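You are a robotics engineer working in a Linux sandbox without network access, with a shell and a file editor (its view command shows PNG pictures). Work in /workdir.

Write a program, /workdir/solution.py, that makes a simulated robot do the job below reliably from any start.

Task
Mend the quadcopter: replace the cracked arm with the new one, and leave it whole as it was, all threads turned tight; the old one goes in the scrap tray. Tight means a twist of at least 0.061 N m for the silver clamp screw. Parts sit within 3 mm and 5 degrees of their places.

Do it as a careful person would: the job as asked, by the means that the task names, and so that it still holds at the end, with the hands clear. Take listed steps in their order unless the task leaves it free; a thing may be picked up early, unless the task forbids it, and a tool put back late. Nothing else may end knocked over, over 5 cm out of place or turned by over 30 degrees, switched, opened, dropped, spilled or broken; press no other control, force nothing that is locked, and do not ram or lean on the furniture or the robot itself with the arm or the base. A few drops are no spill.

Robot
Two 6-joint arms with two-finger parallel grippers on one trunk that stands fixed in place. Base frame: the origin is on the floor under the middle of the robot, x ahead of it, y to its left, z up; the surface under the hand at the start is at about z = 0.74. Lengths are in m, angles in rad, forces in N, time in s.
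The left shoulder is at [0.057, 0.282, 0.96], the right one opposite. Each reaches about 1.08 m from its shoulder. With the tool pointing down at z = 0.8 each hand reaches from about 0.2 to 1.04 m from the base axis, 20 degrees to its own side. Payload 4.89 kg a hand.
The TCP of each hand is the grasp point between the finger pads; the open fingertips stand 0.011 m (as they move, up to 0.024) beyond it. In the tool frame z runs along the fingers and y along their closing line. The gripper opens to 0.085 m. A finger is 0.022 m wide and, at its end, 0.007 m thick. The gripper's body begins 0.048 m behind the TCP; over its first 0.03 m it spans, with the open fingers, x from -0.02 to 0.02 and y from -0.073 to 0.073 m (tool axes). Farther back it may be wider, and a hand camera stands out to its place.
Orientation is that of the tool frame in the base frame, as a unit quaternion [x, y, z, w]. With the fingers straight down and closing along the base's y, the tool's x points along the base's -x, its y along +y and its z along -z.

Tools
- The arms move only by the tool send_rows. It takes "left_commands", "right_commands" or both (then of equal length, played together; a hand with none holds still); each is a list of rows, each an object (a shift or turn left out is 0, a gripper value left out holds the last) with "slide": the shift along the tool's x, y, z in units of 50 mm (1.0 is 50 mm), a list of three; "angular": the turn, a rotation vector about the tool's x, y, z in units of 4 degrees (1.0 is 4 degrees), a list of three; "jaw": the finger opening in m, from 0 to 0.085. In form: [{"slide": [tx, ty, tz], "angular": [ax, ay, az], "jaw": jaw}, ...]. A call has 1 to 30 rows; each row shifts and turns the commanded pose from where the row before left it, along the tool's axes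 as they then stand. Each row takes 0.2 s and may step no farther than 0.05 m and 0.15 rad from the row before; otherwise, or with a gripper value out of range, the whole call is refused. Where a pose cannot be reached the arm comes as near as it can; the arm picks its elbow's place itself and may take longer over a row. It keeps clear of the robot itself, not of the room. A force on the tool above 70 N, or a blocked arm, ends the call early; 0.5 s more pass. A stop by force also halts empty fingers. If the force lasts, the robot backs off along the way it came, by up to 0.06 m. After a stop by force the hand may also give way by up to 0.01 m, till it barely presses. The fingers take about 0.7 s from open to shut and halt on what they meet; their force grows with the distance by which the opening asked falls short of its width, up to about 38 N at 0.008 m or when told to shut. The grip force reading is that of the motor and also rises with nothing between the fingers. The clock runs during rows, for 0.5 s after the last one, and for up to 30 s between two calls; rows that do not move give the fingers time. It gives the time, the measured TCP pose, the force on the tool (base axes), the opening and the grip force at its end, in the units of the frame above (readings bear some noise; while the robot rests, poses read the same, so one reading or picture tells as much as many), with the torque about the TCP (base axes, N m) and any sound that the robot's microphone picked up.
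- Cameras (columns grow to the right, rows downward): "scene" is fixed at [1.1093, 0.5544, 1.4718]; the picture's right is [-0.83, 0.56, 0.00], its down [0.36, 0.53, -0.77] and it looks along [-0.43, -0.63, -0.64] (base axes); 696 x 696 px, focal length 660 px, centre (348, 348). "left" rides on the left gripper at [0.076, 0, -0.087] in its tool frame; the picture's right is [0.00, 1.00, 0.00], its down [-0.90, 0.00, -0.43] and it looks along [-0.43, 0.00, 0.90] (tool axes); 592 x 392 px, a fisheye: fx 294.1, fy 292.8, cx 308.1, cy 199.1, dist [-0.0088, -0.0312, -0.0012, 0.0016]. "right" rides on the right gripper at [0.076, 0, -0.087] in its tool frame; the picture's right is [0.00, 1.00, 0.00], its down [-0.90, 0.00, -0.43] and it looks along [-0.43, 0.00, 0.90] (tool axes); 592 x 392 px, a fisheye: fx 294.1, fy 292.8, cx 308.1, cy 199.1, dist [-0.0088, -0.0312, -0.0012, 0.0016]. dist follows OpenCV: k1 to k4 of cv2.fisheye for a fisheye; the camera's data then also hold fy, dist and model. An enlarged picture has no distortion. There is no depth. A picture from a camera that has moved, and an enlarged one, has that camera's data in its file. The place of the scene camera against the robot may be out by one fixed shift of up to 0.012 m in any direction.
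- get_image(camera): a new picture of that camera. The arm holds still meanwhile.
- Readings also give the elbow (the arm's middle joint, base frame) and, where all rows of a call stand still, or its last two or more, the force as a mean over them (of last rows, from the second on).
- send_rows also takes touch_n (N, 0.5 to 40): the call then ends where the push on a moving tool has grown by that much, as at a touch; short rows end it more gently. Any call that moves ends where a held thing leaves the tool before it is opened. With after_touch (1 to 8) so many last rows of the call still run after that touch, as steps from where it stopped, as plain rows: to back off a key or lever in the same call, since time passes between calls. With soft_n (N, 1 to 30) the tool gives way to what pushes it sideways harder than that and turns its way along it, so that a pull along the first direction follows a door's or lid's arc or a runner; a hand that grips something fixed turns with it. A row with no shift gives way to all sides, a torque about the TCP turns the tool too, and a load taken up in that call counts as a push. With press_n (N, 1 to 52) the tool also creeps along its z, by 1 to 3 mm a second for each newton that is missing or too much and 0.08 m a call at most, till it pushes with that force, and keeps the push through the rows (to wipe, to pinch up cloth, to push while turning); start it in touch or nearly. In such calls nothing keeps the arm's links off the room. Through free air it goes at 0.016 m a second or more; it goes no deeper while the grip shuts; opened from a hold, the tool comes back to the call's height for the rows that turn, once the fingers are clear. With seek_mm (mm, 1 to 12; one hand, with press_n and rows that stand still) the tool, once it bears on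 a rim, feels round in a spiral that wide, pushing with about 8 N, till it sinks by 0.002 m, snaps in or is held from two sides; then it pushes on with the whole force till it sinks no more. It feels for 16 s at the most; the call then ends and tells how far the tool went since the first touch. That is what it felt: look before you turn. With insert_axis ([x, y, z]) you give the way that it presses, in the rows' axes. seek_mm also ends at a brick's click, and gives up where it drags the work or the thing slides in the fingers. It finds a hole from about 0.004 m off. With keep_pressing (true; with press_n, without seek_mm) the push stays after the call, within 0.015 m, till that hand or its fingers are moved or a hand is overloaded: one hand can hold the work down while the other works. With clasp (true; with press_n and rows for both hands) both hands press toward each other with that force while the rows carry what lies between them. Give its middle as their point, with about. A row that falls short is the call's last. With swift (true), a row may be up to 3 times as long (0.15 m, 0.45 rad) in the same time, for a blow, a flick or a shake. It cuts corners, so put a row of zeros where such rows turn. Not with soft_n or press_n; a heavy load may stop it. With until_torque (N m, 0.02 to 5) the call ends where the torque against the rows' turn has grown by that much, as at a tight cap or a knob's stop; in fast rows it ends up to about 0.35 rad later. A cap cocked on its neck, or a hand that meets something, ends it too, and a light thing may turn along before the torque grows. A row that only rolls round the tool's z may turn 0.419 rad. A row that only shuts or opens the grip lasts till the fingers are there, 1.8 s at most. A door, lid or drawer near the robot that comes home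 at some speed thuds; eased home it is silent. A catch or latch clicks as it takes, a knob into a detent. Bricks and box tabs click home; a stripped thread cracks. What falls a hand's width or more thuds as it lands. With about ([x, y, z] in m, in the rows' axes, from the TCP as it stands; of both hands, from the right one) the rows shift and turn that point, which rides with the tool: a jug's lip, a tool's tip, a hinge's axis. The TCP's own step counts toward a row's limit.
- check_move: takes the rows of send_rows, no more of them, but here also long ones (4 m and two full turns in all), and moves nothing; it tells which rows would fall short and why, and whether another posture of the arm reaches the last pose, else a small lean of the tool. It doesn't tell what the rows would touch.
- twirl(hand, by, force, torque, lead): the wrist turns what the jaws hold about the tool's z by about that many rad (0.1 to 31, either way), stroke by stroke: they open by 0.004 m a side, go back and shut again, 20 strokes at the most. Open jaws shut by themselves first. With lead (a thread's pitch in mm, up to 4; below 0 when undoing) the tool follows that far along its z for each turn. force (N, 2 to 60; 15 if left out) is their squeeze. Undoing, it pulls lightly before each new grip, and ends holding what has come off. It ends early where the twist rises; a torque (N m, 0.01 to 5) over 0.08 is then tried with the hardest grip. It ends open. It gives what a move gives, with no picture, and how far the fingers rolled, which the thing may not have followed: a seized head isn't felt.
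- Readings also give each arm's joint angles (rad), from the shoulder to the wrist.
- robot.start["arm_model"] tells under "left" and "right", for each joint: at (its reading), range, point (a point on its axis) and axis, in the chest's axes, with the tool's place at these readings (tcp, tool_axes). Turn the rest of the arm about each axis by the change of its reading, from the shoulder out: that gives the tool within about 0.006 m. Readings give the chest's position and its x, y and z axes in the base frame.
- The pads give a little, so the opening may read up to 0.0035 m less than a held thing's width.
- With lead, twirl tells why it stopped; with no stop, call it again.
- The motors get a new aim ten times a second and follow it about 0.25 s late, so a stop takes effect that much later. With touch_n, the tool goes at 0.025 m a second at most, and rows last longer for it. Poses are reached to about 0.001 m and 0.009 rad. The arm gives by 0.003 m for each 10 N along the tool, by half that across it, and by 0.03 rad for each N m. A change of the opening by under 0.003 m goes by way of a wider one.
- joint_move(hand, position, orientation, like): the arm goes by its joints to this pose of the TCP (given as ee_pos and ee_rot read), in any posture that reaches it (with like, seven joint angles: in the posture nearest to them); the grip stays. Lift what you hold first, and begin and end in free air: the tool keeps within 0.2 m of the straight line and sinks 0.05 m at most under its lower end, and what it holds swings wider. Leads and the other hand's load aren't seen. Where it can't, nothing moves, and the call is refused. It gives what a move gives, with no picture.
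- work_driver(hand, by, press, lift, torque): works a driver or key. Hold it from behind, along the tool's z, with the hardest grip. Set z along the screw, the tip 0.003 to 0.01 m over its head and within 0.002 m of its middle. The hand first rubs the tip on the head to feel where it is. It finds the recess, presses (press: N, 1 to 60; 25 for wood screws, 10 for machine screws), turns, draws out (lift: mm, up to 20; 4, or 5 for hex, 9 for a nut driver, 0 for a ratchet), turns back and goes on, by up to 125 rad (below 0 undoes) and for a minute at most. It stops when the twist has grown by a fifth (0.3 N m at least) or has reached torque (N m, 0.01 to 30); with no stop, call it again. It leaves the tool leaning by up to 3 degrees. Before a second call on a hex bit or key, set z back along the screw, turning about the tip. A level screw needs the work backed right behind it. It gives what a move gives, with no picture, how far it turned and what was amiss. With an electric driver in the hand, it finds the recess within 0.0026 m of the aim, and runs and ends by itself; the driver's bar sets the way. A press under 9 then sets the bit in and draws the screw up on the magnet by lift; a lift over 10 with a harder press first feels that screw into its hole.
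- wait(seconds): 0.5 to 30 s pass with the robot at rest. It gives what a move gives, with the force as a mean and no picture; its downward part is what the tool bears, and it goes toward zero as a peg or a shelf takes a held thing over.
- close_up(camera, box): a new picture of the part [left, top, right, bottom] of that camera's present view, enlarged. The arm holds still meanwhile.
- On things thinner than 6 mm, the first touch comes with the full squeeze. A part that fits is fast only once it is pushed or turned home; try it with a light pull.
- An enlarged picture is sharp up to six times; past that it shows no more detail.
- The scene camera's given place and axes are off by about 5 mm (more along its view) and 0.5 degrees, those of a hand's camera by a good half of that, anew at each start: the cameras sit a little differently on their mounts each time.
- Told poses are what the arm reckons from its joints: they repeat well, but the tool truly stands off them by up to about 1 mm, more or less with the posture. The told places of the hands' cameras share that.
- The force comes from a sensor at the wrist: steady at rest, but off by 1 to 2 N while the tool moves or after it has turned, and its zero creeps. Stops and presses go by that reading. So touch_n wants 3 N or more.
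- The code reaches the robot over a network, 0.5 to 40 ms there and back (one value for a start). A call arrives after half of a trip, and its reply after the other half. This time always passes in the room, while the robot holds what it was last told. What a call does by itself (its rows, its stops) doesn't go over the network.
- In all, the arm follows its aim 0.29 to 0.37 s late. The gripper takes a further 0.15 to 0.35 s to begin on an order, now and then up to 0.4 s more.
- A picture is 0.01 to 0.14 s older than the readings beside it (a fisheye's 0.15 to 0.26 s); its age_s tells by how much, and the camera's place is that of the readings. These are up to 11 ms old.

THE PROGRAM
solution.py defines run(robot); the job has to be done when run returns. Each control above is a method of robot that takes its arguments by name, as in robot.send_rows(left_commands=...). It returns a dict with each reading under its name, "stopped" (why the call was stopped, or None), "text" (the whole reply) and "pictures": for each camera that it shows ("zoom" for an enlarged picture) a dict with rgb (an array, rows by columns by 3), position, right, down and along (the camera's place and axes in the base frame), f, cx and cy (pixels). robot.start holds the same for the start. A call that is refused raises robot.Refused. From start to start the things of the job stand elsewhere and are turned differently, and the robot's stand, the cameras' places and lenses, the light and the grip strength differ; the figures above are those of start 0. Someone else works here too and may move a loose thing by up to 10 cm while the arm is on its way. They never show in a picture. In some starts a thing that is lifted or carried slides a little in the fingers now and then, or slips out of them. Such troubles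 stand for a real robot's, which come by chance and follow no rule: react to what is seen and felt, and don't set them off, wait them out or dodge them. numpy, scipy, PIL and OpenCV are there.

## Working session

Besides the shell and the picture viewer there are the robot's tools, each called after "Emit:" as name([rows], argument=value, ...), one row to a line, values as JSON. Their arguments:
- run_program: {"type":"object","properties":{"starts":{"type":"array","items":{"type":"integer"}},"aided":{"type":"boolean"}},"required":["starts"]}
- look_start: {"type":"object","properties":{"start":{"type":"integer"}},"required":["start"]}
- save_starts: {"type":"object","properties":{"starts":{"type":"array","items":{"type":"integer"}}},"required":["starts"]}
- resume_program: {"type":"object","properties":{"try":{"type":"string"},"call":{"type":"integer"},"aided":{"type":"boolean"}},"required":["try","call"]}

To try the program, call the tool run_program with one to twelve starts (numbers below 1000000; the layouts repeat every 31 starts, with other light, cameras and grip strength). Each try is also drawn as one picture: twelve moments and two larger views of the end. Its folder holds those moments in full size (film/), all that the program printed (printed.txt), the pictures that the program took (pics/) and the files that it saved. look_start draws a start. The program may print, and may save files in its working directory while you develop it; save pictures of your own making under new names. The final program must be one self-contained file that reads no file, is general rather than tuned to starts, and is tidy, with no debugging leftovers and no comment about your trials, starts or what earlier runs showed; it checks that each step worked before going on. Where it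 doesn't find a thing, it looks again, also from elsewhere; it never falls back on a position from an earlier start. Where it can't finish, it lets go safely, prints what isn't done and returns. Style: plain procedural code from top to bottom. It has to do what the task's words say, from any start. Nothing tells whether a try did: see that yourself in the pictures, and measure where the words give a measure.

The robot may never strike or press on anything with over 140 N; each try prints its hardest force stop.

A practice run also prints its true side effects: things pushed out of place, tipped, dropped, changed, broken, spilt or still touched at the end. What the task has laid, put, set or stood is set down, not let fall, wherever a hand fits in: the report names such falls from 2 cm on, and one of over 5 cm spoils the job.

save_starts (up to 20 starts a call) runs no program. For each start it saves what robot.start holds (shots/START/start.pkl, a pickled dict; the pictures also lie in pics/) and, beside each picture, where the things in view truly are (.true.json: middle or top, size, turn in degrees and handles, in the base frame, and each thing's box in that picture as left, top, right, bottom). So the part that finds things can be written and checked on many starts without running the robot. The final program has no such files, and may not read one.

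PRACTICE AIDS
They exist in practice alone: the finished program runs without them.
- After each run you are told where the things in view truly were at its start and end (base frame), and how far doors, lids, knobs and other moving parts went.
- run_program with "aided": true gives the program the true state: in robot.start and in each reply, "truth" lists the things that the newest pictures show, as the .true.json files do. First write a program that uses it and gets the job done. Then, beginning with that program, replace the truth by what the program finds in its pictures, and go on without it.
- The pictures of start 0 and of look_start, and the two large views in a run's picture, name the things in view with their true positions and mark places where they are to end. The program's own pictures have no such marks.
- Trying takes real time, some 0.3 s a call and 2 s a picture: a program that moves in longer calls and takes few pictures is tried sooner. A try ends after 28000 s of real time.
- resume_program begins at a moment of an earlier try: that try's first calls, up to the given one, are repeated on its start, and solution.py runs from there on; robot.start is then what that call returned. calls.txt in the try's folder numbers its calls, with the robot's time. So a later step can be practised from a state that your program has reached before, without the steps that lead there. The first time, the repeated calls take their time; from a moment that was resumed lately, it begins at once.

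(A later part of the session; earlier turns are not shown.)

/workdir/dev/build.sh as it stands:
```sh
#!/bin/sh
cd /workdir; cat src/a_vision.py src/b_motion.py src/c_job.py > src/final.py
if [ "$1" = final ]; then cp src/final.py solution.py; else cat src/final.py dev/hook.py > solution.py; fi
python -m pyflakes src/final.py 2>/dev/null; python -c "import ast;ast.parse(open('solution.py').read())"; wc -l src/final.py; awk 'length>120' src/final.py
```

Emit:
run_program(starts=[115,116,117,118,119,120,121,122,123,124,125,126], aided=true)

```text
start 115: the program ran to its end; ended at 580 s after 278 calls; force stops 0; side effects: none; picture: runs/034_start115/film.png
truly, at the start (base frame, m): new arm middle [0.583, -0.125, 0.761], turned 95.0 degrees; red arm clamp middle [0.644, 0.071, 0.769], turned -135.0 degrees; silver clamp screw middle [0.653, 0.08, 0.766], turned -90.0 degrees; silver clamp screw middle [0.635, 0.062, 0.766], turned -90.0 degrees; cracked arm middle [0.615, 0.042, 0.772], turned -135.0 degrees; scrap tray top [0.758, -0.134, 0.744], turned -101.0 degrees; yellow hex driver middle [0.703, 0.325, 0.815], turned -90.0 degrees; long-range quadcopter middle [0.693, 0.12, 0.778], turned -90.0 degrees; scrap tray middle [0.758, -0.134, 0.755], turned -101.0 degrees; white cell collar middle [0.673, 0.595, 0.744], turned -87.0 degrees; contact board middle [0.738, 0.595, 0.749], turned 88.0 degrees
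truly, at the end (base frame, m): new arm middle [0.614, 0.044, 0.772], turned -137.0 degrees; red arm clamp middle [0.644, 0.072, 0.769], turned -137.0 degrees; silver clamp screw middle [0.653, 0.081, 0.766], turned 74.0 degrees; silver clamp screw middle [0.634, 0.063, 0.766], turned 65.0 degrees; cracked arm middle [0.747, -0.125, 0.756], turned -101.0 degrees; scrap tray top [0.76, -0.135, 0.744], turned -100.0 degrees; long-range quadcopter middle [0.693, 0.12, 0.778], turned -91.0 degrees; yellow hex driver middle [0.703, 0.325, 0.815], turned -90.0 degrees; scrap tray middle [0.76, -0.135, 0.755], turned -100.0 degrees; leaflet middle [0.958, 0.11, 0.873], turned -88.0 degrees
The new arm is fitted, both screws are tight and the cracked arm lies in the tray.

start 116: the program ran to its end; ended at 630 s after 296 calls; force stops 0; side effects: none; picture: runs/034_start116/film.png
truly, at the start (base frame, m): new arm middle [0.635, -0.044, 0.761], turned -82.0 degrees; red arm clamp middle [0.859, 0.09, 0.769], turned 180.0 degrees; silver clamp screw middle [0.872, 0.09, 0.766], turned -135.0 degrees; silver clamp screw middle [0.846, 0.09, 0.766], turned -135.0 degrees; cracked arm middle [0.818, 0.09, 0.772], turned 180.0 degrees; scrap tray top [0.774, -0.173, 0.744], turned -120.0 degrees; scrap tray middle [0.774, -0.173, 0.755], turned -120.0 degrees
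truly, at the end (base frame, m): new arm middle [0.819, 0.088, 0.772], turned -179.0 degrees; red arm clamp middle [0.859, 0.088, 0.769], turned -179.0 degrees; silver clamp screw middle [0.872, 0.089, 0.766], turned 27.0 degrees; silver clamp screw middle [0.846, 0.088, 0.766], turned 15.0 degrees; cracked arm middle [0.766, -0.157, 0.756], turned -118.0 degrees; scrap tray top [0.771, -0.17, 0.744], turned -120.0 degrees; long-range quadcopter middle [0.928, 0.089, 0.778], turned -134.0 degrees; yellow hex driver middle [1.081, 0.227, 0.815], turned -135.0 degrees; scrap tray middle [0.771, -0.17, 0.755], turned -120.0 degrees; leaflet middle [1.109, -0.116, 0.873], turned -136.0 degrees
The new arm is fitted, both screws are tight and the cracked arm lies in the tray.

start 117: the program ran to its end; ended at 580 s after 286 calls; force stops 0; side effects: none; picture: runs/034_start117/film.png
truly, at the start (base frame, m): new arm middle [0.67, -0.133, 0.761], turned 43.0 degrees; red arm clamp middle [0.824, 0.054, 0.769], turned -180.0 degrees; silver clamp screw middle [0.837, 0.054, 0.766], turned -135.0 degrees; silver clamp screw middle [0.811, 0.054, 0.766], turned -135.0 degrees; cracked arm middle [0.783, 0.054, 0.772], turned -180.0 degrees; scrap tray top [0.765, -0.205, 0.744], turned -134.0 degrees; scrap tray middle [0.765, -0.205, 0.755], turned -134.0 degrees
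truly, at the end (base frame, m): new arm middle [0.784, 0.056, 0.772], turned 179.0 degrees; red arm clamp middle [0.825, 0.056, 0.769], turned 179.0 degrees; silver clamp screw middle [0.837, 0.055, 0.766], turned 5.0 degrees; silver clamp screw middle [0.811, 0.056, 0.766], turned -2.0 degrees; cracked arm middle [0.769, -0.214, 0.756], turned 43.0 degrees; scrap tray top [0.765, -0.205, 0.744], turned -134.0 degrees; long-range quadcopter middle [0.893, 0.055, 0.778], turned -136.0 degrees; yellow hex driver middle [1.045, 0.192, 0.815], turned -135.0 degrees; scrap tray middle [0.765, -0.205, 0.755], turned -134.0 degrees; leaflet middle [1.051, -0.171, 0.873], turned -136.0 degrees
The new arm is fitted, both screws are tight and the cracked arm lies in the tray.

start 118: the program ran to its end; ended at 606 s after 300 calls; force stops 0; side effects: none; picture: runs/034_start118/film.png
truly, at the start (base frame, m): new arm middle [0.621, -0.086, 0.766], turned 164.0 degrees; red arm clamp middle [0.789, 0.019, 0.769], turned 180.0 degrees; silver clamp screw middle [0.802, 0.019, 0.766], turned -135.0 degrees; silver clamp screw middle [0.776, 0.019, 0.766], turned -135.0 degrees; cracked arm middle [0.748, 0.019, 0.772], turned 180.0 degrees; scrap tray top [0.694, -0.225, 0.744], turned -143.0 degrees; scrap tray middle [0.694, -0.225, 0.755], turned -143.0 degrees; leaflet middle [0.967, -0.269, 0.873], turned -135.0 degrees
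truly, at the end (base frame, m): new arm middle [0.748, 0.018, 0.772], turned 180.0 degrees; red arm clamp middle [0.789, 0.018, 0.769], turned -180.0 degrees; silver clamp screw middle [0.802, 0.018, 0.766], turned -28.0 degrees; silver clamp screw middle [0.776, 0.018, 0.766], turned 1.0 degrees; cracked arm middle [0.691, -0.226, 0.765], turned 37.0 degrees; scrap tray top [0.694, -0.225, 0.744], turned -143.0 degrees; long-range quadcopter middle [0.858, 0.019, 0.778], turned -134.0 degrees; yellow hex driver middle [1.01, 0.157, 0.815], turned -135.0 degrees; scrap tray middle [0.694, -0.225, 0.755], turned -143.0 degrees; leaflet middle [0.967, -0.269, 0.873], turned -135.0 degrees
The new arm is fitted, both screws are tight and the cracked arm lies in the tray.

start 119: the program ran to its end; ended at 600 s after 281 calls; force stops 0; side effects: none; picture: runs/034_start119/film.png
truly, at the start (base frame, m): new arm middle [0.78, 0.005, 0.766], turned -63.0 degrees; red arm clamp middle [0.895, 0.125, 0.769], turned 180.0 degrees; silver clamp screw middle [0.908, 0.125, 0.766], turned -135.0 degrees; silver clamp screw middle [0.882, 0.125, 0.766], turned -135.0 degrees; cracked arm middle [0.854, 0.125, 0.772], turned 180.0 degrees; scrap tray top [0.844, -0.123, 0.744], turned -135.0 degrees; scrap tray middle [0.844, -0.123, 0.755], turned -135.0 degrees
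truly, at the end (base frame, m): new arm middle [0.854, 0.125, 0.772], turned 180.0 degrees; red arm clamp middle [0.895, 0.125, 0.769], turned 180.0 degrees; silver clamp screw middle [0.908, 0.125, 0.766], turned 15.0 degrees; silver clamp screw middle [0.882, 0.125, 0.766], turned 8.0 degrees; cracked arm middle [0.849, -0.135, 0.756], turned 44.0 degrees; scrap tray top [0.844, -0.123, 0.744], turned -135.0 degrees; long-range quadcopter middle [0.964, 0.125, 0.778], turned -135.0 degrees; yellow hex driver middle [1.116, 0.263, 0.815], turned -135.0 degrees; scrap tray middle [0.844, -0.123, 0.755], turned -135.0 degrees; leaflet middle [1.15, -0.059, 0.873], turned -133.0 degrees
The new arm is fitted, both screws are tight and the cracked arm lies in the tray.

start 120: the program ran to its end; ended at 577 s after 273 calls; force stops 0; side effects: none; picture: runs/034_start120/film.png
truly, at the start (base frame, m): new arm middle [0.736, -0.011, 0.766], turned -177.0 degrees; red arm clamp middle [0.895, 0.125, 0.769], turned 180.0 degrees; silver clamp screw middle [0.908, 0.125, 0.766], turned -135.0 degrees; silver clamp screw middle [0.882, 0.125, 0.766], turned -135.0 degrees; cracked arm middle [0.854, 0.125, 0.772], turned 180.0 degrees; scrap tray top [0.818, -0.162, 0.744], turned -135.0 degrees; scrap tray middle [0.818, -0.162, 0.755], turned -135.0 degrees
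truly, at the end (base frame, m): new arm middle [0.854, 0.125, 0.772], turned 180.0 degrees; red arm clamp middle [0.895, 0.124, 0.769], turned 180.0 degrees; silver clamp screw middle [0.908, 0.125, 0.766], turned -2.0 degrees; silver clamp screw middle [0.882, 0.125, 0.766], turned 9.0 degrees; cracked arm middle [0.823, -0.18, 0.756], turned 50.0 degrees; scrap tray top [0.818, -0.162, 0.744], turned -135.0 degrees; long-range quadcopter middle [0.964, 0.125, 0.778], turned -135.0 degrees; yellow hex driver middle [1.116, 0.263, 0.815], turned -135.0 degrees; leaflet middle [1.16, -0.043, 0.873], turned -134.0 degrees; scrap tray middle [0.818, -0.162, 0.755], turned -135.0 degrees
The new arm is fitted, both screws are tight and the cracked arm lies in the tray.

start 121: the program ran to its end; ended at 739 s after 361 calls; force stops 0; side effects: none; picture: runs/034_start121/film.png
truly, at the start (base frame, m): new arm middle [0.703, 0.002, 0.761], turned -1.0 degrees; red arm clamp middle [0.859, 0.09, 0.769], turned 180.0 degrees; silver clamp screw middle [0.846, 0.09, 0.766], turned -135.0 degrees; cracked arm middle [0.818, 0.09, 0.772], turned 180.0 degrees; scrap tray top [0.796, -0.154, 0.744], turned -142.0 degrees; scrap tray middle [0.796, -0.154, 0.755], turned -142.0 degrees
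truly, at the end (base frame, m): new arm middle [0.819, 0.091, 0.772], turned 179.0 degrees; red arm clamp middle [0.86, 0.091, 0.769], turned 179.0 degrees; silver clamp screw middle [0.873, 0.09, 0.766], turned -5.0 degrees; silver clamp screw middle [0.847, 0.091, 0.766], turned -14.0 degrees; cracked arm middle [0.787, -0.14, 0.756], turned 37.0 degrees; scrap tray top [0.796, -0.154, 0.744], turned -142.0 degrees; long-range quadcopter middle [0.929, 0.09, 0.778], turned -136.0 degrees; yellow hex driver middle [1.081, 0.227, 0.815], turned -135.0 degrees; scrap tray middle [0.796, -0.154, 0.755], turned -142.0 degrees; leaflet middle [1.064, -0.14, 0.873], turned -134.0 degrees
The new arm is fitted, both screws are tight and the cracked arm lies in the tray.

start 122: the program ran to its end; ended at 613 s after 301 calls; force stops 0; side effects: none; picture: runs/034_start122/film.png
truly, at the start (base frame, m): new arm middle [0.57, -0.118, 0.761], turned -7.0 degrees; red arm clamp middle [0.789, 0.019, 0.769], turned 180.0 degrees; silver clamp screw middle [0.802, 0.019, 0.766], turned -135.0 degrees; silver clamp screw middle [0.776, 0.019, 0.766], turned -135.0 degrees; cracked arm middle [0.748, 0.019, 0.772], turned 180.0 degrees; scrap tray top [0.731, -0.22, 0.744], turned -132.0 degrees; scrap tray middle [0.731, -0.22, 0.755], turned -132.0 degrees; long-range quadcopter middle [0.858, 0.019, 0.778], turned -135.0 degrees
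truly, at the end (base frame, m): new arm middle [0.748, 0.018, 0.772], turned 180.0 degrees; red arm clamp middle [0.789, 0.018, 0.769], turned 180.0 degrees; silver clamp screw middle [0.802, 0.018, 0.766], turned 12.0 degrees; silver clamp screw middle [0.776, 0.018, 0.766], turned 34.0 degrees; cracked arm middle [0.731, -0.221, 0.765], turned 48.0 degrees; scrap tray top [0.731, -0.22, 0.744], turned -132.0 degrees; long-range quadcopter middle [0.858, 0.019, 0.778], turned -135.0 degrees; yellow hex driver middle [1.01, 0.157, 0.815], turned -135.0 degrees; scrap tray middle [0.731, -0.22, 0.755], turned -132.0 degrees; leaflet middle [1.041, -0.177, 0.873], turned -133.0 degrees
The new arm is fitted, both screws are tight and the cracked arm lies in the tray.

start 123: the program ran to its end; ended at 594 s after 273 calls; force stops 0; side effects: none; picture: runs/034_start123/film.png
truly, at the start (base frame, m): new arm middle [0.685, -0.014, 0.761], turned 71.0 degrees; red arm clamp middle [0.859, 0.09, 0.769], turned 180.0 degrees; silver clamp screw middle [0.872, 0.09, 0.766], turned -135.0 degrees; silver clamp screw middle [0.846, 0.09, 0.766], turned -135.0 degrees; cracked arm middle [0.818, 0.09, 0.772], turned 180.0 degrees; scrap tray top [0.757, -0.17, 0.744], turned -128.0 degrees; scrap tray middle [0.757, -0.17, 0.755], turned -128.0 degrees
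truly, at the end (base frame, m): new arm middle [0.819, 0.09, 0.772], turned 180.0 degrees; red arm clamp middle [0.86, 0.09, 0.769], turned 180.0 degrees; silver clamp screw middle [0.873, 0.09, 0.766], turned 4.0 degrees; silver clamp screw middle [0.847, 0.09, 0.766], turned 17.0 degrees; cracked arm middle [0.761, -0.181, 0.756], turned 45.0 degrees; scrap tray top [0.757, -0.17, 0.744], turned -128.0 degrees; long-range quadcopter middle [0.929, 0.089, 0.778], turned -135.0 degrees; yellow hex driver middle [1.081, 0.227, 0.815], turned -135.0 degrees; scrap tray middle [0.757, -0.17, 0.755], turned -128.0 degrees; leaflet middle [1.093, -0.134, 0.873], turned -136.0 degrees
The new arm is fitted, both screws are tight and the cracked arm lies in the tray.

start 124: the program ran to its end; ended at 610 s after 292 calls; force stops 0; side effects: none; picture: runs/034_start124/film.png
truly, at the start (base frame, m): new arm middle [0.625, 0.044, 0.761], turned -56.0 degrees; red arm clamp middle [0.824, 0.054, 0.769], turned 180.0 degrees; silver clamp screw middle [0.837, 0.054, 0.766], turned -135.0 degrees; silver clamp screw middle [0.811, 0.054, 0.766], turned -135.0 degrees; cracked arm middle [0.783, 0.054, 0.772], turned 180.0 degrees; scrap tray top [0.725, -0.176, 0.744], turned -160.0 degrees; scrap tray middle [0.725, -0.176, 0.755], turned -160.0 degrees
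truly, at the end (base frame, m): new arm middle [0.783, 0.054, 0.772], turned 180.0 degrees; red arm clamp middle [0.824, 0.054, 0.769], turned 180.0 degrees; silver clamp screw middle [0.837, 0.054, 0.766], turned 1.0 degrees; silver clamp screw middle [0.811, 0.054, 0.766], turned 0.0 degrees; cracked arm middle [0.725, -0.19, 0.756], turned 19.0 degrees; scrap tray top [0.725, -0.176, 0.744], turned -160.0 degrees; long-range quadcopter middle [0.893, 0.054, 0.778], turned -135.0 degrees; yellow hex driver middle [1.045, 0.192, 0.815], turned -135.0 degrees; scrap tray middle [0.725, -0.176, 0.755], turned -160.0 degrees; leaflet middle [1.068, -0.144, 0.873], turned -134.0 degrees
The new arm is fitted, both screws are tight and the cracked arm lies in the tray.

start 125: the program ran to its end; ended at 601 s after 299 calls; force stops 0; side effects: none; picture: runs/034_start125/film.png
truly, at the start (base frame, m): new arm middle [0.668, -0.058, 0.761], turned 40.0 degrees; red arm clamp middle [0.859, 0.09, 0.769], turned 180.0 degrees; silver clamp screw middle [0.872, 0.09, 0.766], turned -135.0 degrees; silver clamp screw middle [0.846, 0.09, 0.766], turned -135.0 degrees; cracked arm middle [0.818, 0.09, 0.772], turned 180.0 degrees; scrap tray top [0.805, -0.21, 0.744], turned 163.0 degrees; scrap tray middle [0.805, -0.21, 0.755], turned 163.0 degrees
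truly, at the end (base frame, m): new arm middle [0.819, 0.09, 0.772], turned 179.0 degrees; red arm clamp middle [0.86, 0.089, 0.769], turned 179.0 degrees; silver clamp screw middle [0.873, 0.089, 0.766], turned -4.0 degrees; silver clamp screw middle [0.847, 0.089, 0.766], turned -2.0 degrees; cracked arm middle [0.795, -0.222, 0.756], turned -22.0 degrees; scrap tray top [0.805, -0.21, 0.744], turned 163.0 degrees; long-range quadcopter middle [0.929, 0.089, 0.778], turned -135.0 degrees; yellow hex driver middle [1.081, 0.227, 0.815], turned -135.0 degrees; leaflet middle [1.142, -0.074, 0.873], turned -135.0 degrees; scrap tray middle [0.805, -0.21, 0.755], turned 163.0 degrees
The new arm is fitted, both screws are tight and the cracked arm lies in the tray.

start 126: the program ran to its end; ended at 694 s after 327 calls; force stops 0; side effects: none; picture: runs/034_start126/film.png
truly, at the start (base frame, m): new arm middle [0.732, -0.048, 0.766], turned -134.0 degrees; red arm clamp middle [0.859, 0.09, 0.769], turned 180.0 degrees; silver clamp screw middle [0.872, 0.09, 0.766], turned -135.0 degrees; silver clamp screw middle [0.846, 0.09, 0.766], turned -135.0 degrees; cracked arm middle [0.818, 0.09, 0.772], turned 180.0 degrees; scrap tray top [0.762, -0.162, 0.744], turned -136.0 degrees; scrap tray middle [0.762, -0.162, 0.755], turned -136.0 degrees
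truly, at the end (base frame, m): new arm middle [0.819, 0.091, 0.772], turned 179.0 degrees; red arm clamp middle [0.859, 0.091, 0.769], turned 179.0 degrees; silver clamp screw middle [0.873, 0.091, 0.766], turned 17.0 degrees; silver clamp screw middle [0.847, 0.091, 0.766], turned 8.0 degrees; cracked arm middle [0.773, -0.169, 0.756], turned 51.0 degrees; scrap tray top [0.762, -0.162, 0.744], turned -136.0 degrees; long-range quadcopter middle [0.929, 0.09, 0.778], turned -136.0 degrees; yellow hex driver middle [1.081, 0.227, 0.815], turned -135.0 degrees; scrap tray middle [0.762, -0.162, 0.755], turned -136.0 degrees; leaflet middle [1.071, -0.132, 0.873], turned -135.0 degrees
The new arm is fitted, both screws are tight and the cracked arm lies in the tray.
```

```bash
cd /workdir && dev/build.sh final && grep -n "truth\|open(\|pickle\|_log\|FORCED" solution.py; cat src/a_vision.py
```

```text
1218 src/final.py
"""Replaces the cracked arm of a quadcopter with one hand.

The fingers undo the two clamp screws, set the clamp aside with the screws in it, lay the cracked
arm in the tray, seat the new arm, put the clamp back and turn the screws tight.

Poses are 4 x 4 matrices in the base frame. Seat, arms and clamp share one frame when assembled:
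its origin is on top of the arm's plate at the middle hole, x runs out to the motor and z is up.
"""
from types import SimpleNamespace

import cv2
import numpy as np
from scipy.optimize import least_squares
from scipy.spatial.transform import Rotation

MM = 0.001
UP = np.array([0.0, 0.0, 1.0])


# ---------------------------------------------------------------- poses

def shift(x=0.0, y=0.0, z=0.0):
    pose = np.eye(4)
    pose[:3, 3] = x, y, z
    return pose


def turn(x=0.0, y=0.0, z=0.0):
    pose = np.eye(4)
    pose[:3, :3] = Rotation.from_rotvec([x, y, z]).as_matrix()
    return pose


def nudge(pose, step):
    return pose @ shift(*step[:3]) @ turn(*step[3:])


def carry(pose, points):
    return points @ pose[:3, :3].T + pose[:3, 3]


def between(first, second):
    return np.linalg.inv(first) @ second


def rotvec(pose):
    return Rotation.from_matrix(pose[:3, :3]).as_rotvec()


def distance(first, second):
    return np.linalg.norm(first[:3, 3] - second[:3, 3])


# ---------------------------------------------------------------- shapes, in mm

ANY, DARK, GREEN, ORANGE, RED = (0, 0, 0), (-0.7, -0.3, 0), (-0.6, 1, -0.15), (1, 0, -0.6), (1, -1, 0)


def edges(corners, z, tint, depth=0, gap=1.5):
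    """Edge points along a line and its mirror image: place, outward normal, up, the side's depth, colour."""
    rows = []
    for a, b in zip(np.array(corners[:-1], float), np.array(corners[1:], float)):
        length = np.linalg.norm(b - a)
        count = int(np.ceil(length / gap))
        nx, ny = (a[1] - b[1]) / length, (b[0] - a[0]) / length
        for x, y in a + np.outer((np.arange(count) + 0.5) / count, b - a):
            rows += [[x * MM, s * y * MM, z * MM, nx, s * ny, 0, *UP, depth * MM, *tint] for s in (1, -1)]
    return np.array(rows)


def ring(x, z, radius, count=24, tint=ANY, depth=0):
    angles = np.arange(count) * 2 * np.pi / count
    return np.array([[(x + radius * c) * MM, radius * s * MM, z * MM, c, s, 0, *UP, depth * MM, *tint]
                     for c, s in zip(np.cos(angles), np.sin(angles))])


def placed(pose, shape):
    return np.c_[carry(pose, shape[:, :3]), shape[:, 3:6] @ pose[:3, :3].T, shape[:, 6:9] @ pose[:3, :3].T,
                 shape[:, 9:]]


def spots(xs, ys, z):
    """A grid of points and its mirror image."""
    return np.array([[x, s * y, z] for x in xs for y in ys for s in (1, -1)]) * MM


def four_times(points):
    hub = shift(-69 * MM)
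    return np.vstack([carry(hub @ turn(z=k * np.pi / 2) @ np.linalg.inv(hub), points) for k in range(4)])


SCREWS = (13, -13)
HEADS = {x: ring(x, 15.45, 4, 32) for x in SCREWS}
RAILS = np.vstack([edges([(-20, 11.6), (20, 11.6)], 2.8, GREEN, 10),
                   edges([(-21.05, 9.4), (-21.05, 11.2)], 2.8, GREEN, 8.8, 0.25),
                   edges([(21.05, 11.2), (21.05, 9.8)], 2.8, GREEN, 10, 0.2)])
CLAMP = np.vstack([edges([(-18, 8.1), (18, 8.1)], 11, RED), ring(0, 11, 2.75)]
                  + [edges(end, 11, tint, depth, 1) for end in ([(-21, 0), (-21, 5)], [(21, 5), (21, 0)])
                     for tint, depth in ((ANY, 0), (RED, 11))])
TIPPED_CLAMP = np.vstack([edges([(-18, 5.5), (18, 5.5)], 16, RED, 16), edges([(-21, 0), (-21, 5)], 13, RED, 10, 1),
                          edges([(21, 5), (21, 0)], 13, RED, 10, 1)])
SCREWED_CLAMP = np.vstack([CLAMP, RAILS, *HEADS.values()])
ROOT = np.vstack([edges([(-25.1, 0), (-25.1, 7)], 0, DARK, 6, 0.7), edges([(-24, 8), (26, 8)], 0, DARK, 6)])
NECK = edges([(26, 8), (70, 8), (77.7, 13.6)], 0, DARK, 6)
PLUG = edges([(24, 0), (24, 4.7), (30.3, 4.7), (30.3, 0)], 2.7, ORANGE, 2.7, 0.8)
MOTOR = ring(90, 18, 14, 48, DARK, 16)
FOOT = np.vstack([ring(90, -6.5, 10.5, 32, GREEN), ring(90, -17.5, 5.5, 16, GREEN, 0.5)])
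PROFILE = placed(turn(x=np.pi / 2), np.vstack([
    edges([(70, -6), (-25, -6), (-25, 0), (23, 0)], 8, DARK, 16, 1),
    edges([(24, 0), (24, 2.7), (30.3, 2.7), (30.3, 0)], 4.7, ORANGE, 9.4, 0.4),
    edges([(31, 1.6), (76, 1.6), (76, 18), (104, 18), (104, 3)], 0, DARK, 0, 1),
    edges([(100.5, -7), (95.5, -18), (84.5, -18), (79.5, -7)], 0, GREEN, 0, 0.5)])[::2])
ARM_ROOT = np.vstack([ROOT, PLUG] + [ring(x, 0, 2.8, 12) for x in (-13, 0, 13)])
ARM = np.vstack([ARM_ROOT, NECK, ring(90, 18.7, 12.3, 32)])
EMPTY_SEAT = np.vstack([RAILS, edges([(20, 8.1), (-20, 8.1)], -6, GREEN)] + [ring(x, -6, 2.65, 16) for x in SCREWS])
FILLED_SEAT = np.vstack([RAILS, PLUG, edges([(22, 8), (40, 8)], 0, DARK, 6, 1)])
TRAY = np.vstack([edges(side, 30, RED, 30, 4)
                  for side in ([(-92, 0), (-92, 40)], [(-82, 50), (82, 50)], [(92, 40), (92, 0)])])

# Colour patterns: (colour, whether it shows there, points). The first entry seeds the search.
QUAD_LOOK = [("red", True, spots([60, 65], [0, 4], 2)),
             ("red", True, four_times(spots([-19, -6, 6, 19], [5], 11))),
             ("dark", True, four_times(spots([-40, -30, 36], [4], 0))),
             ("dark", False, four_times(spots([20, 40, 60], [24], -18)))]
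CLAMP_LOOK = [("red", True, spots([-6, 0, 6], [5], 9)),
              ("red", True, spots([-18, 18], [2, 5], 9))]
CLAMP_LOOK += [("red", False, points[side::2]) for side in (0, 1) for points in (
    spots([-15, 0, 15], [15, 22], 8), carry(turn(z=np.pi / 2), spots([-5, 0, 5], [28, 35], 8)))]
TRAY_LOOK = [("red", True, spots(range(-84, 85, 21), [20, 32, 44], 25)),
             ("red", False, np.vstack([spots(range(-80, 81, 40), [58, 70], 25),
                                       spots([-116, -102, 102, 116], [10, 35], 25)]))]

SEAT_HEIGHT = 24 * MM
BOARD_HEIGHT = 6 * MM


def way(look, shape, resting, angle=0.0, **play):
    """A way for a thing to lie: its colours, its outline, its pose over the table and the play in that."""
    return SimpleNamespace(look=look, shape=shape, resting=resting, angle=angle, play=play)


def arm_rolled(angle):
    return shift(z=-3 * MM) @ turn(x=angle) @ shift(z=3 * MM)


def arm_way(band, degrees, height=13 * MM, slope=-0.05):
    """An arm rolled about its length, in a frame that is not. The band is its colour where the cracked one has tape."""
    plug, foot = ("orange", spots([26, 28], [0, 2], 2.7)), ("green", spots([87, 93], [0, 3], -13))
    mark = plug if abs(degrees) < 90 else foot
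    shapes = {0: ARM, 48: np.vstack([ARM_ROOT, NECK, MOTOR]), 93: PROFILE, 110: PROFILE}
    shape = shapes.get(abs(degrees), np.vstack([ROOT, NECK, FOOT]))
    body = [mark, ("dark", np.vstack([spots([73], [0, 5], -3), spots([78, 102], [5, 11], -3)])),
            (band, spots([60, 65], [4], -3)),
            ("dark", spots([-21, -7, 7, 20], [0, 5], -3)), ("dark", spots([35, 43, 52], [5], -3))]
    beside = np.vstack([spots([10, 30, 40, 50, 60], [15], -3), spots([115], [0, 8], -3)])
    angle = np.radians(degrees)
    look = [(colour, True, carry(arm_rolled(angle), points)) for colour, points in body] + [("dark", False, beside)]
    play = {} if shape is PROFILE else {"rise": 0.006, "pitch": 0.06, "roll": 0.02}
    return way(look, placed(arm_rolled(angle), shape), shift(z=height) @ turn(y=slope), angle, **play)


def arm_ways(band):
    """An arm on the table with any side up, or with its root propped on the seat."""
    rolled = [arm_way(band, degrees) for degrees in (0, 48, -48, 93, -93, 110, -110, 140, -140, 180)]
    return rolled + [arm_way(band, 0, 34 * MM, 0.12)]


WAYS = {"quadcopter": [way(QUAD_LOOK, SCREWED_CLAMP, shift(z=SEAT_HEIGHT), rise=0.002)],
        "clamp": [way(CLAMP_LOOK, CLAMP, shift(z=z), rise=0.004) for z in (BOARD_HEIGHT, SEAT_HEIGHT)],
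        "scrap tray": [way(TRAY_LOOK, TRAY, np.eye(4))],
        "cracked arm": arm_ways("red"),
        "new arm": arm_ways("dark")}


# ---------------------------------------------------------------- seeing

def develop(picture, mount=None):
    """Adds the camera's pose, corrected by its mount, and the logarithm of the colours."""
    pose = shift(*picture["position"])
    pose[:3, :3] = np.transpose([picture["right"], picture["down"], picture["along"]])
    smooth = cv2.GaussianBlur(np.asarray(picture["rgb"], np.float32), (0, 0), 0.7)
    return dict(picture, pose=pose if mount is None else pose @ mount, smooth=smooth, log=np.log(smooth + 25))


def project(picture, points):
    x, y, z = np.moveaxis(carry(np.linalg.inv(picture["pose"]), points), -1, 0)
    if picture.get("model") == "fisheye":
        radius = np.hypot(x, y) + 1e-9
        angle = np.minimum(np.arctan2(radius, z), 1.5)
        scale = angle * np.polyval([*picture["dist"][::-1], 1], angle ** 2) / radius
    else:
        scale = 1 / np.maximum(z, 1e-3)
    return np.stack([picture["cx"] + picture["f"] * scale * x,
                     picture["cy"] + picture.get("fy", picture["f"]) * scale * y], -1) - 0.5


def sample(image, pixels, border=cv2.BORDER_CONSTANT):
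    return cv2.remap(image, pixels.astype(np.float32), None, cv2.INTER_LINEAR, borderMode=border)


def ramp(values, low, high):
    return np.clip((values - low) / (high - low), 0, 1)


def colour_maps(picture):
    r, g, b = np.moveaxis(picture["smooth"], -1, 0)
    warm = (r - g) / (r + 15)
    light = np.percentile(r, 80)
    cast = min(1, np.percentile(g, 80) / light)
    return {"red": ramp(warm, 0.1, 0.3) * ramp((g - b) / (np.abs(r - b) + 5), 0.3, 0.18),
            "orange": ramp(warm, 0.08, 0.22) * ramp((g - b) / (np.abs(r - b) + 5), 0.05, 0.15) * ramp(r, 70, 120),
            "green": ramp((g - np.maximum(r * cast, b)) / (g + 15), 0.04, 0.14) * ramp((g - b) / (g + 15), 0.15, 0.3),
            "wood": ramp((r - b) / (r + 15), 0.25, 0.35),
            "dark": ramp(np.maximum(r, g) / light, 0.8, 0.55) * ramp((r - b) / (r + 15), 0.4, 0.25)}


def coverage(picture, colour, points):
    """The share of the points that show a colour; there may be many sets of them."""
    if "maps" not in picture:
        picture["maps"] = colour_maps(picture)
    pixels = project(picture, points)
    return sample(picture["maps"][colour], pixels.reshape(-1, *pixels.shape[-2:])).mean(1).reshape(points.shape[:-2])


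def likeness(picture, look, pose):
    shares = [(coverage(picture, colour, carry(pose, points)), shows) for colour, shows, points in look]
    return np.prod([share if shows else 1 - share for share, shows in shares])


def search(picture, look, resting, around, radius, avoid):
    """Finds a colour pattern at any heading near a place, but not where its first colour is known to be."""
    look = [(colour, shows, carry(resting, points)) for colour, shows, points in look]
    key_colour, _, key_points = look[0]
    middle = key_points.mean(0)
    step = np.clip(np.ptp(key_points[:, 0]) / 30, 2 * MM, 5 * MM)
    line = np.arange(-radius, radius, step)
    grid = np.stack(np.meshgrid(around[0] + line, around[1] + line, [middle[2]]), -1)
    seeds = np.array([coverage(picture, key_colour, row) for row in grid]) > 0.35
    width = 2 * int(np.linalg.norm(key_points - middle, axis=1).min() / step) + 1
    seeds = grid[cv2.dilate(seeds.astype(np.uint8), np.ones((width, width), np.uint8)) > 0]
    for place in avoid.get(key_colour, ()):
        seeds = seeds[np.linalg.norm(seeds[:, 0, :2] - place[:2], axis=1) > 0.025]
    best, best_score = None, 0.05
    for yaw in np.radians(np.arange(0, 360, 4)):
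        places, scores = seeds[::len(seeds) // 30000 + 1], 1.0
        for colour, shows, points in look[1:] + look[:1]:
            if len(places):
                share = coverage(picture, colour, places + carry(turn(z=yaw), points - middle))
                scores = scores * (share if shows else 1 - share)
                places, scores = places[scores > best_score], scores[scores > best_score]
        if len(places):
            best_score = scores.max()
            best = shift(*places[scores.argmax(), 0]) @ turn(z=yaw) @ shift(*-middle) @ resting
    return best


def outline(picture, shape, pose):
    """A shape's edge points as this camera sees them, their normals in the picture and pixels per metre."""
    eye = between(pose, picture["pose"])[:3, 3]
    tops, sideways, up, depth = np.split(shape[:, :10], [3, 6, 9], 1)
    low = (np.sum((eye - tops) * sideways, 1) * np.sum((eye - tops) * up, 1) > 0)[:, None]
    points = tops - low * depth * up
    pixels, along, out = (project(picture, carry(pose, points + 1e-4 * step))
                          for step in (0, np.cross(up, sideways), sideways + np.sign(depth) * (1 - 2 * low) * up))
    normals = (along - pixels)[:, ::-1] * [1, -1]
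    normals *= np.sign(np.sum(normals * (out - pixels), 1))[:, None]
    normals /= np.linalg.norm(normals, axis=1)[:, None] + 1e-12
    return points, normals, picture["f"] / np.linalg.norm(eye - points.mean(0))


def contrast(picture, pixels, across, tints):
    step = (sample(picture["log"], pixels - across, cv2.BORDER_REPLICATE)
            - sample(picture["log"], pixels + across, cv2.BORDER_REPLICATE))
    inside = np.all((pixels > 0) & (pixels < picture["log"].shape[1::-1]), -1)
    return inside * np.where(tints.any(1), np.maximum(np.sum(step * tints, -1), 0), np.sqrt(np.mean(step ** 2, -1)))


def scan(picture, shape, pose, reach, swing):
    """Slides and turns a shape in its own plane to where its outline best lies on edges."""
    step = max(reach / 10, 0.3 * MM)
    line = np.arange(-reach, reach + step / 2, step)
    slides = np.stack(np.meshgrid(line, line, [0.0]), -1).reshape(-1, 3)
    middle = shape[:, :3].mean(0)
    count = int(swing * np.abs(shape[:, 0] - middle[0]).max() / step / 1.5 + 0.5)
    best, best_score = pose, 0.0
    for yaw in np.arange(-count, count + 1) * swing / max(count, 1):
        turned = pose @ shift(*middle) @ turn(z=yaw) @ shift(*-middle)
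        points, normals, scale = outline(picture, shape, turned)
        pixels = project(picture, carry(turned, slides[:, None] + points))
        strength = contrast(picture, pixels, normals * max(1.2, 0.8 * step * scale), shape[:, 10:])
        scores = np.mean(strength / (strength + 0.25), 1)
        if scores.max() > best_score:
            best, best_score = turned @ shift(*slides[scores.argmax()]), scores.max()
    return best


def match(picture, shape, pose, reach):
    """Pairs a shape's points with the nearest strong edges of a picture."""
    points, normals, scale = outline(picture, shape, pose)
    offsets = np.linspace(-1, 1, 41)
    pixels = project(picture, carry(pose, points)) + offsets[:, None, None] * max(reach * scale, 2.5) * normals
    strength = contrast(picture, pixels, 1.2 * normals, shape[:, 10:])
    peaks = np.zeros_like(strength)
    peaks[1:-1] = strength[1:-1] * (strength[1:-1] >= np.maximum(strength[2:], strength[:-2]))
    pick = np.argmax(peaks * np.exp(-offsets ** 2)[:, None], 0), np.arange(len(points))
    found = peaks[pick] > 0.07
    return points[found], pixels[pick][found], normals[found] / max(0.4, 0.08 * MM * scale)


def misfit(picture, pairs, pose):
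    points, pixels, weighted_normals = pairs
    return np.sum((project(picture, carry(pose, points)) - pixels) * weighted_normals, 1)


def softened(errors):
    return np.sign(errors) * np.sqrt(np.log1p(errors ** 2)) / 3


def settle(pictures, pairs, start, guess, play):
    """The pose that best explains paired edges, kept within its play of the guess."""
    def errors(step):
        pose = nudge(start, step * play)
        away = between(guess, pose)
        return np.concatenate([softened(misfit(picture, found, pose)) for picture, found in zip(pictures, pairs)]
                              + [np.r_[away[:3, 3], rotvec(away)] / play])
    return nudge(start, least_squares(errors, np.zeros(6), max_nfev=25).x * play)


def fit(picture, shape, guess, reach, swing, rise=0.05 * MM, pitch=0.001, roll=0.001):
    """Fits a shape to a picture. Gives its pose and the share of its outline that was seen."""
    pose = scan(picture, shape, guess, reach, swing)
    play = np.array([0.05, 0.05, rise, roll, pitch, 1.0 if swing else 0.001])
    for near in (max(reach / 4, 0.8 * MM), max(reach / 8, 0.5 * MM), 0.4 * MM):
        pairs = match(picture, shape, pose, near)
        pose = settle([picture], [pairs], pose, guess, play)
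    return pose, np.sum(np.abs(misfit(picture, pairs, pose)) < 2.5) / len(shape)


def best_fit(picture, shape, guesses, reach, swing, **play):
    return max((fit(picture, shape, guess, reach, swing, **play) for guess in guesses), key=lambda found: found[1])
```

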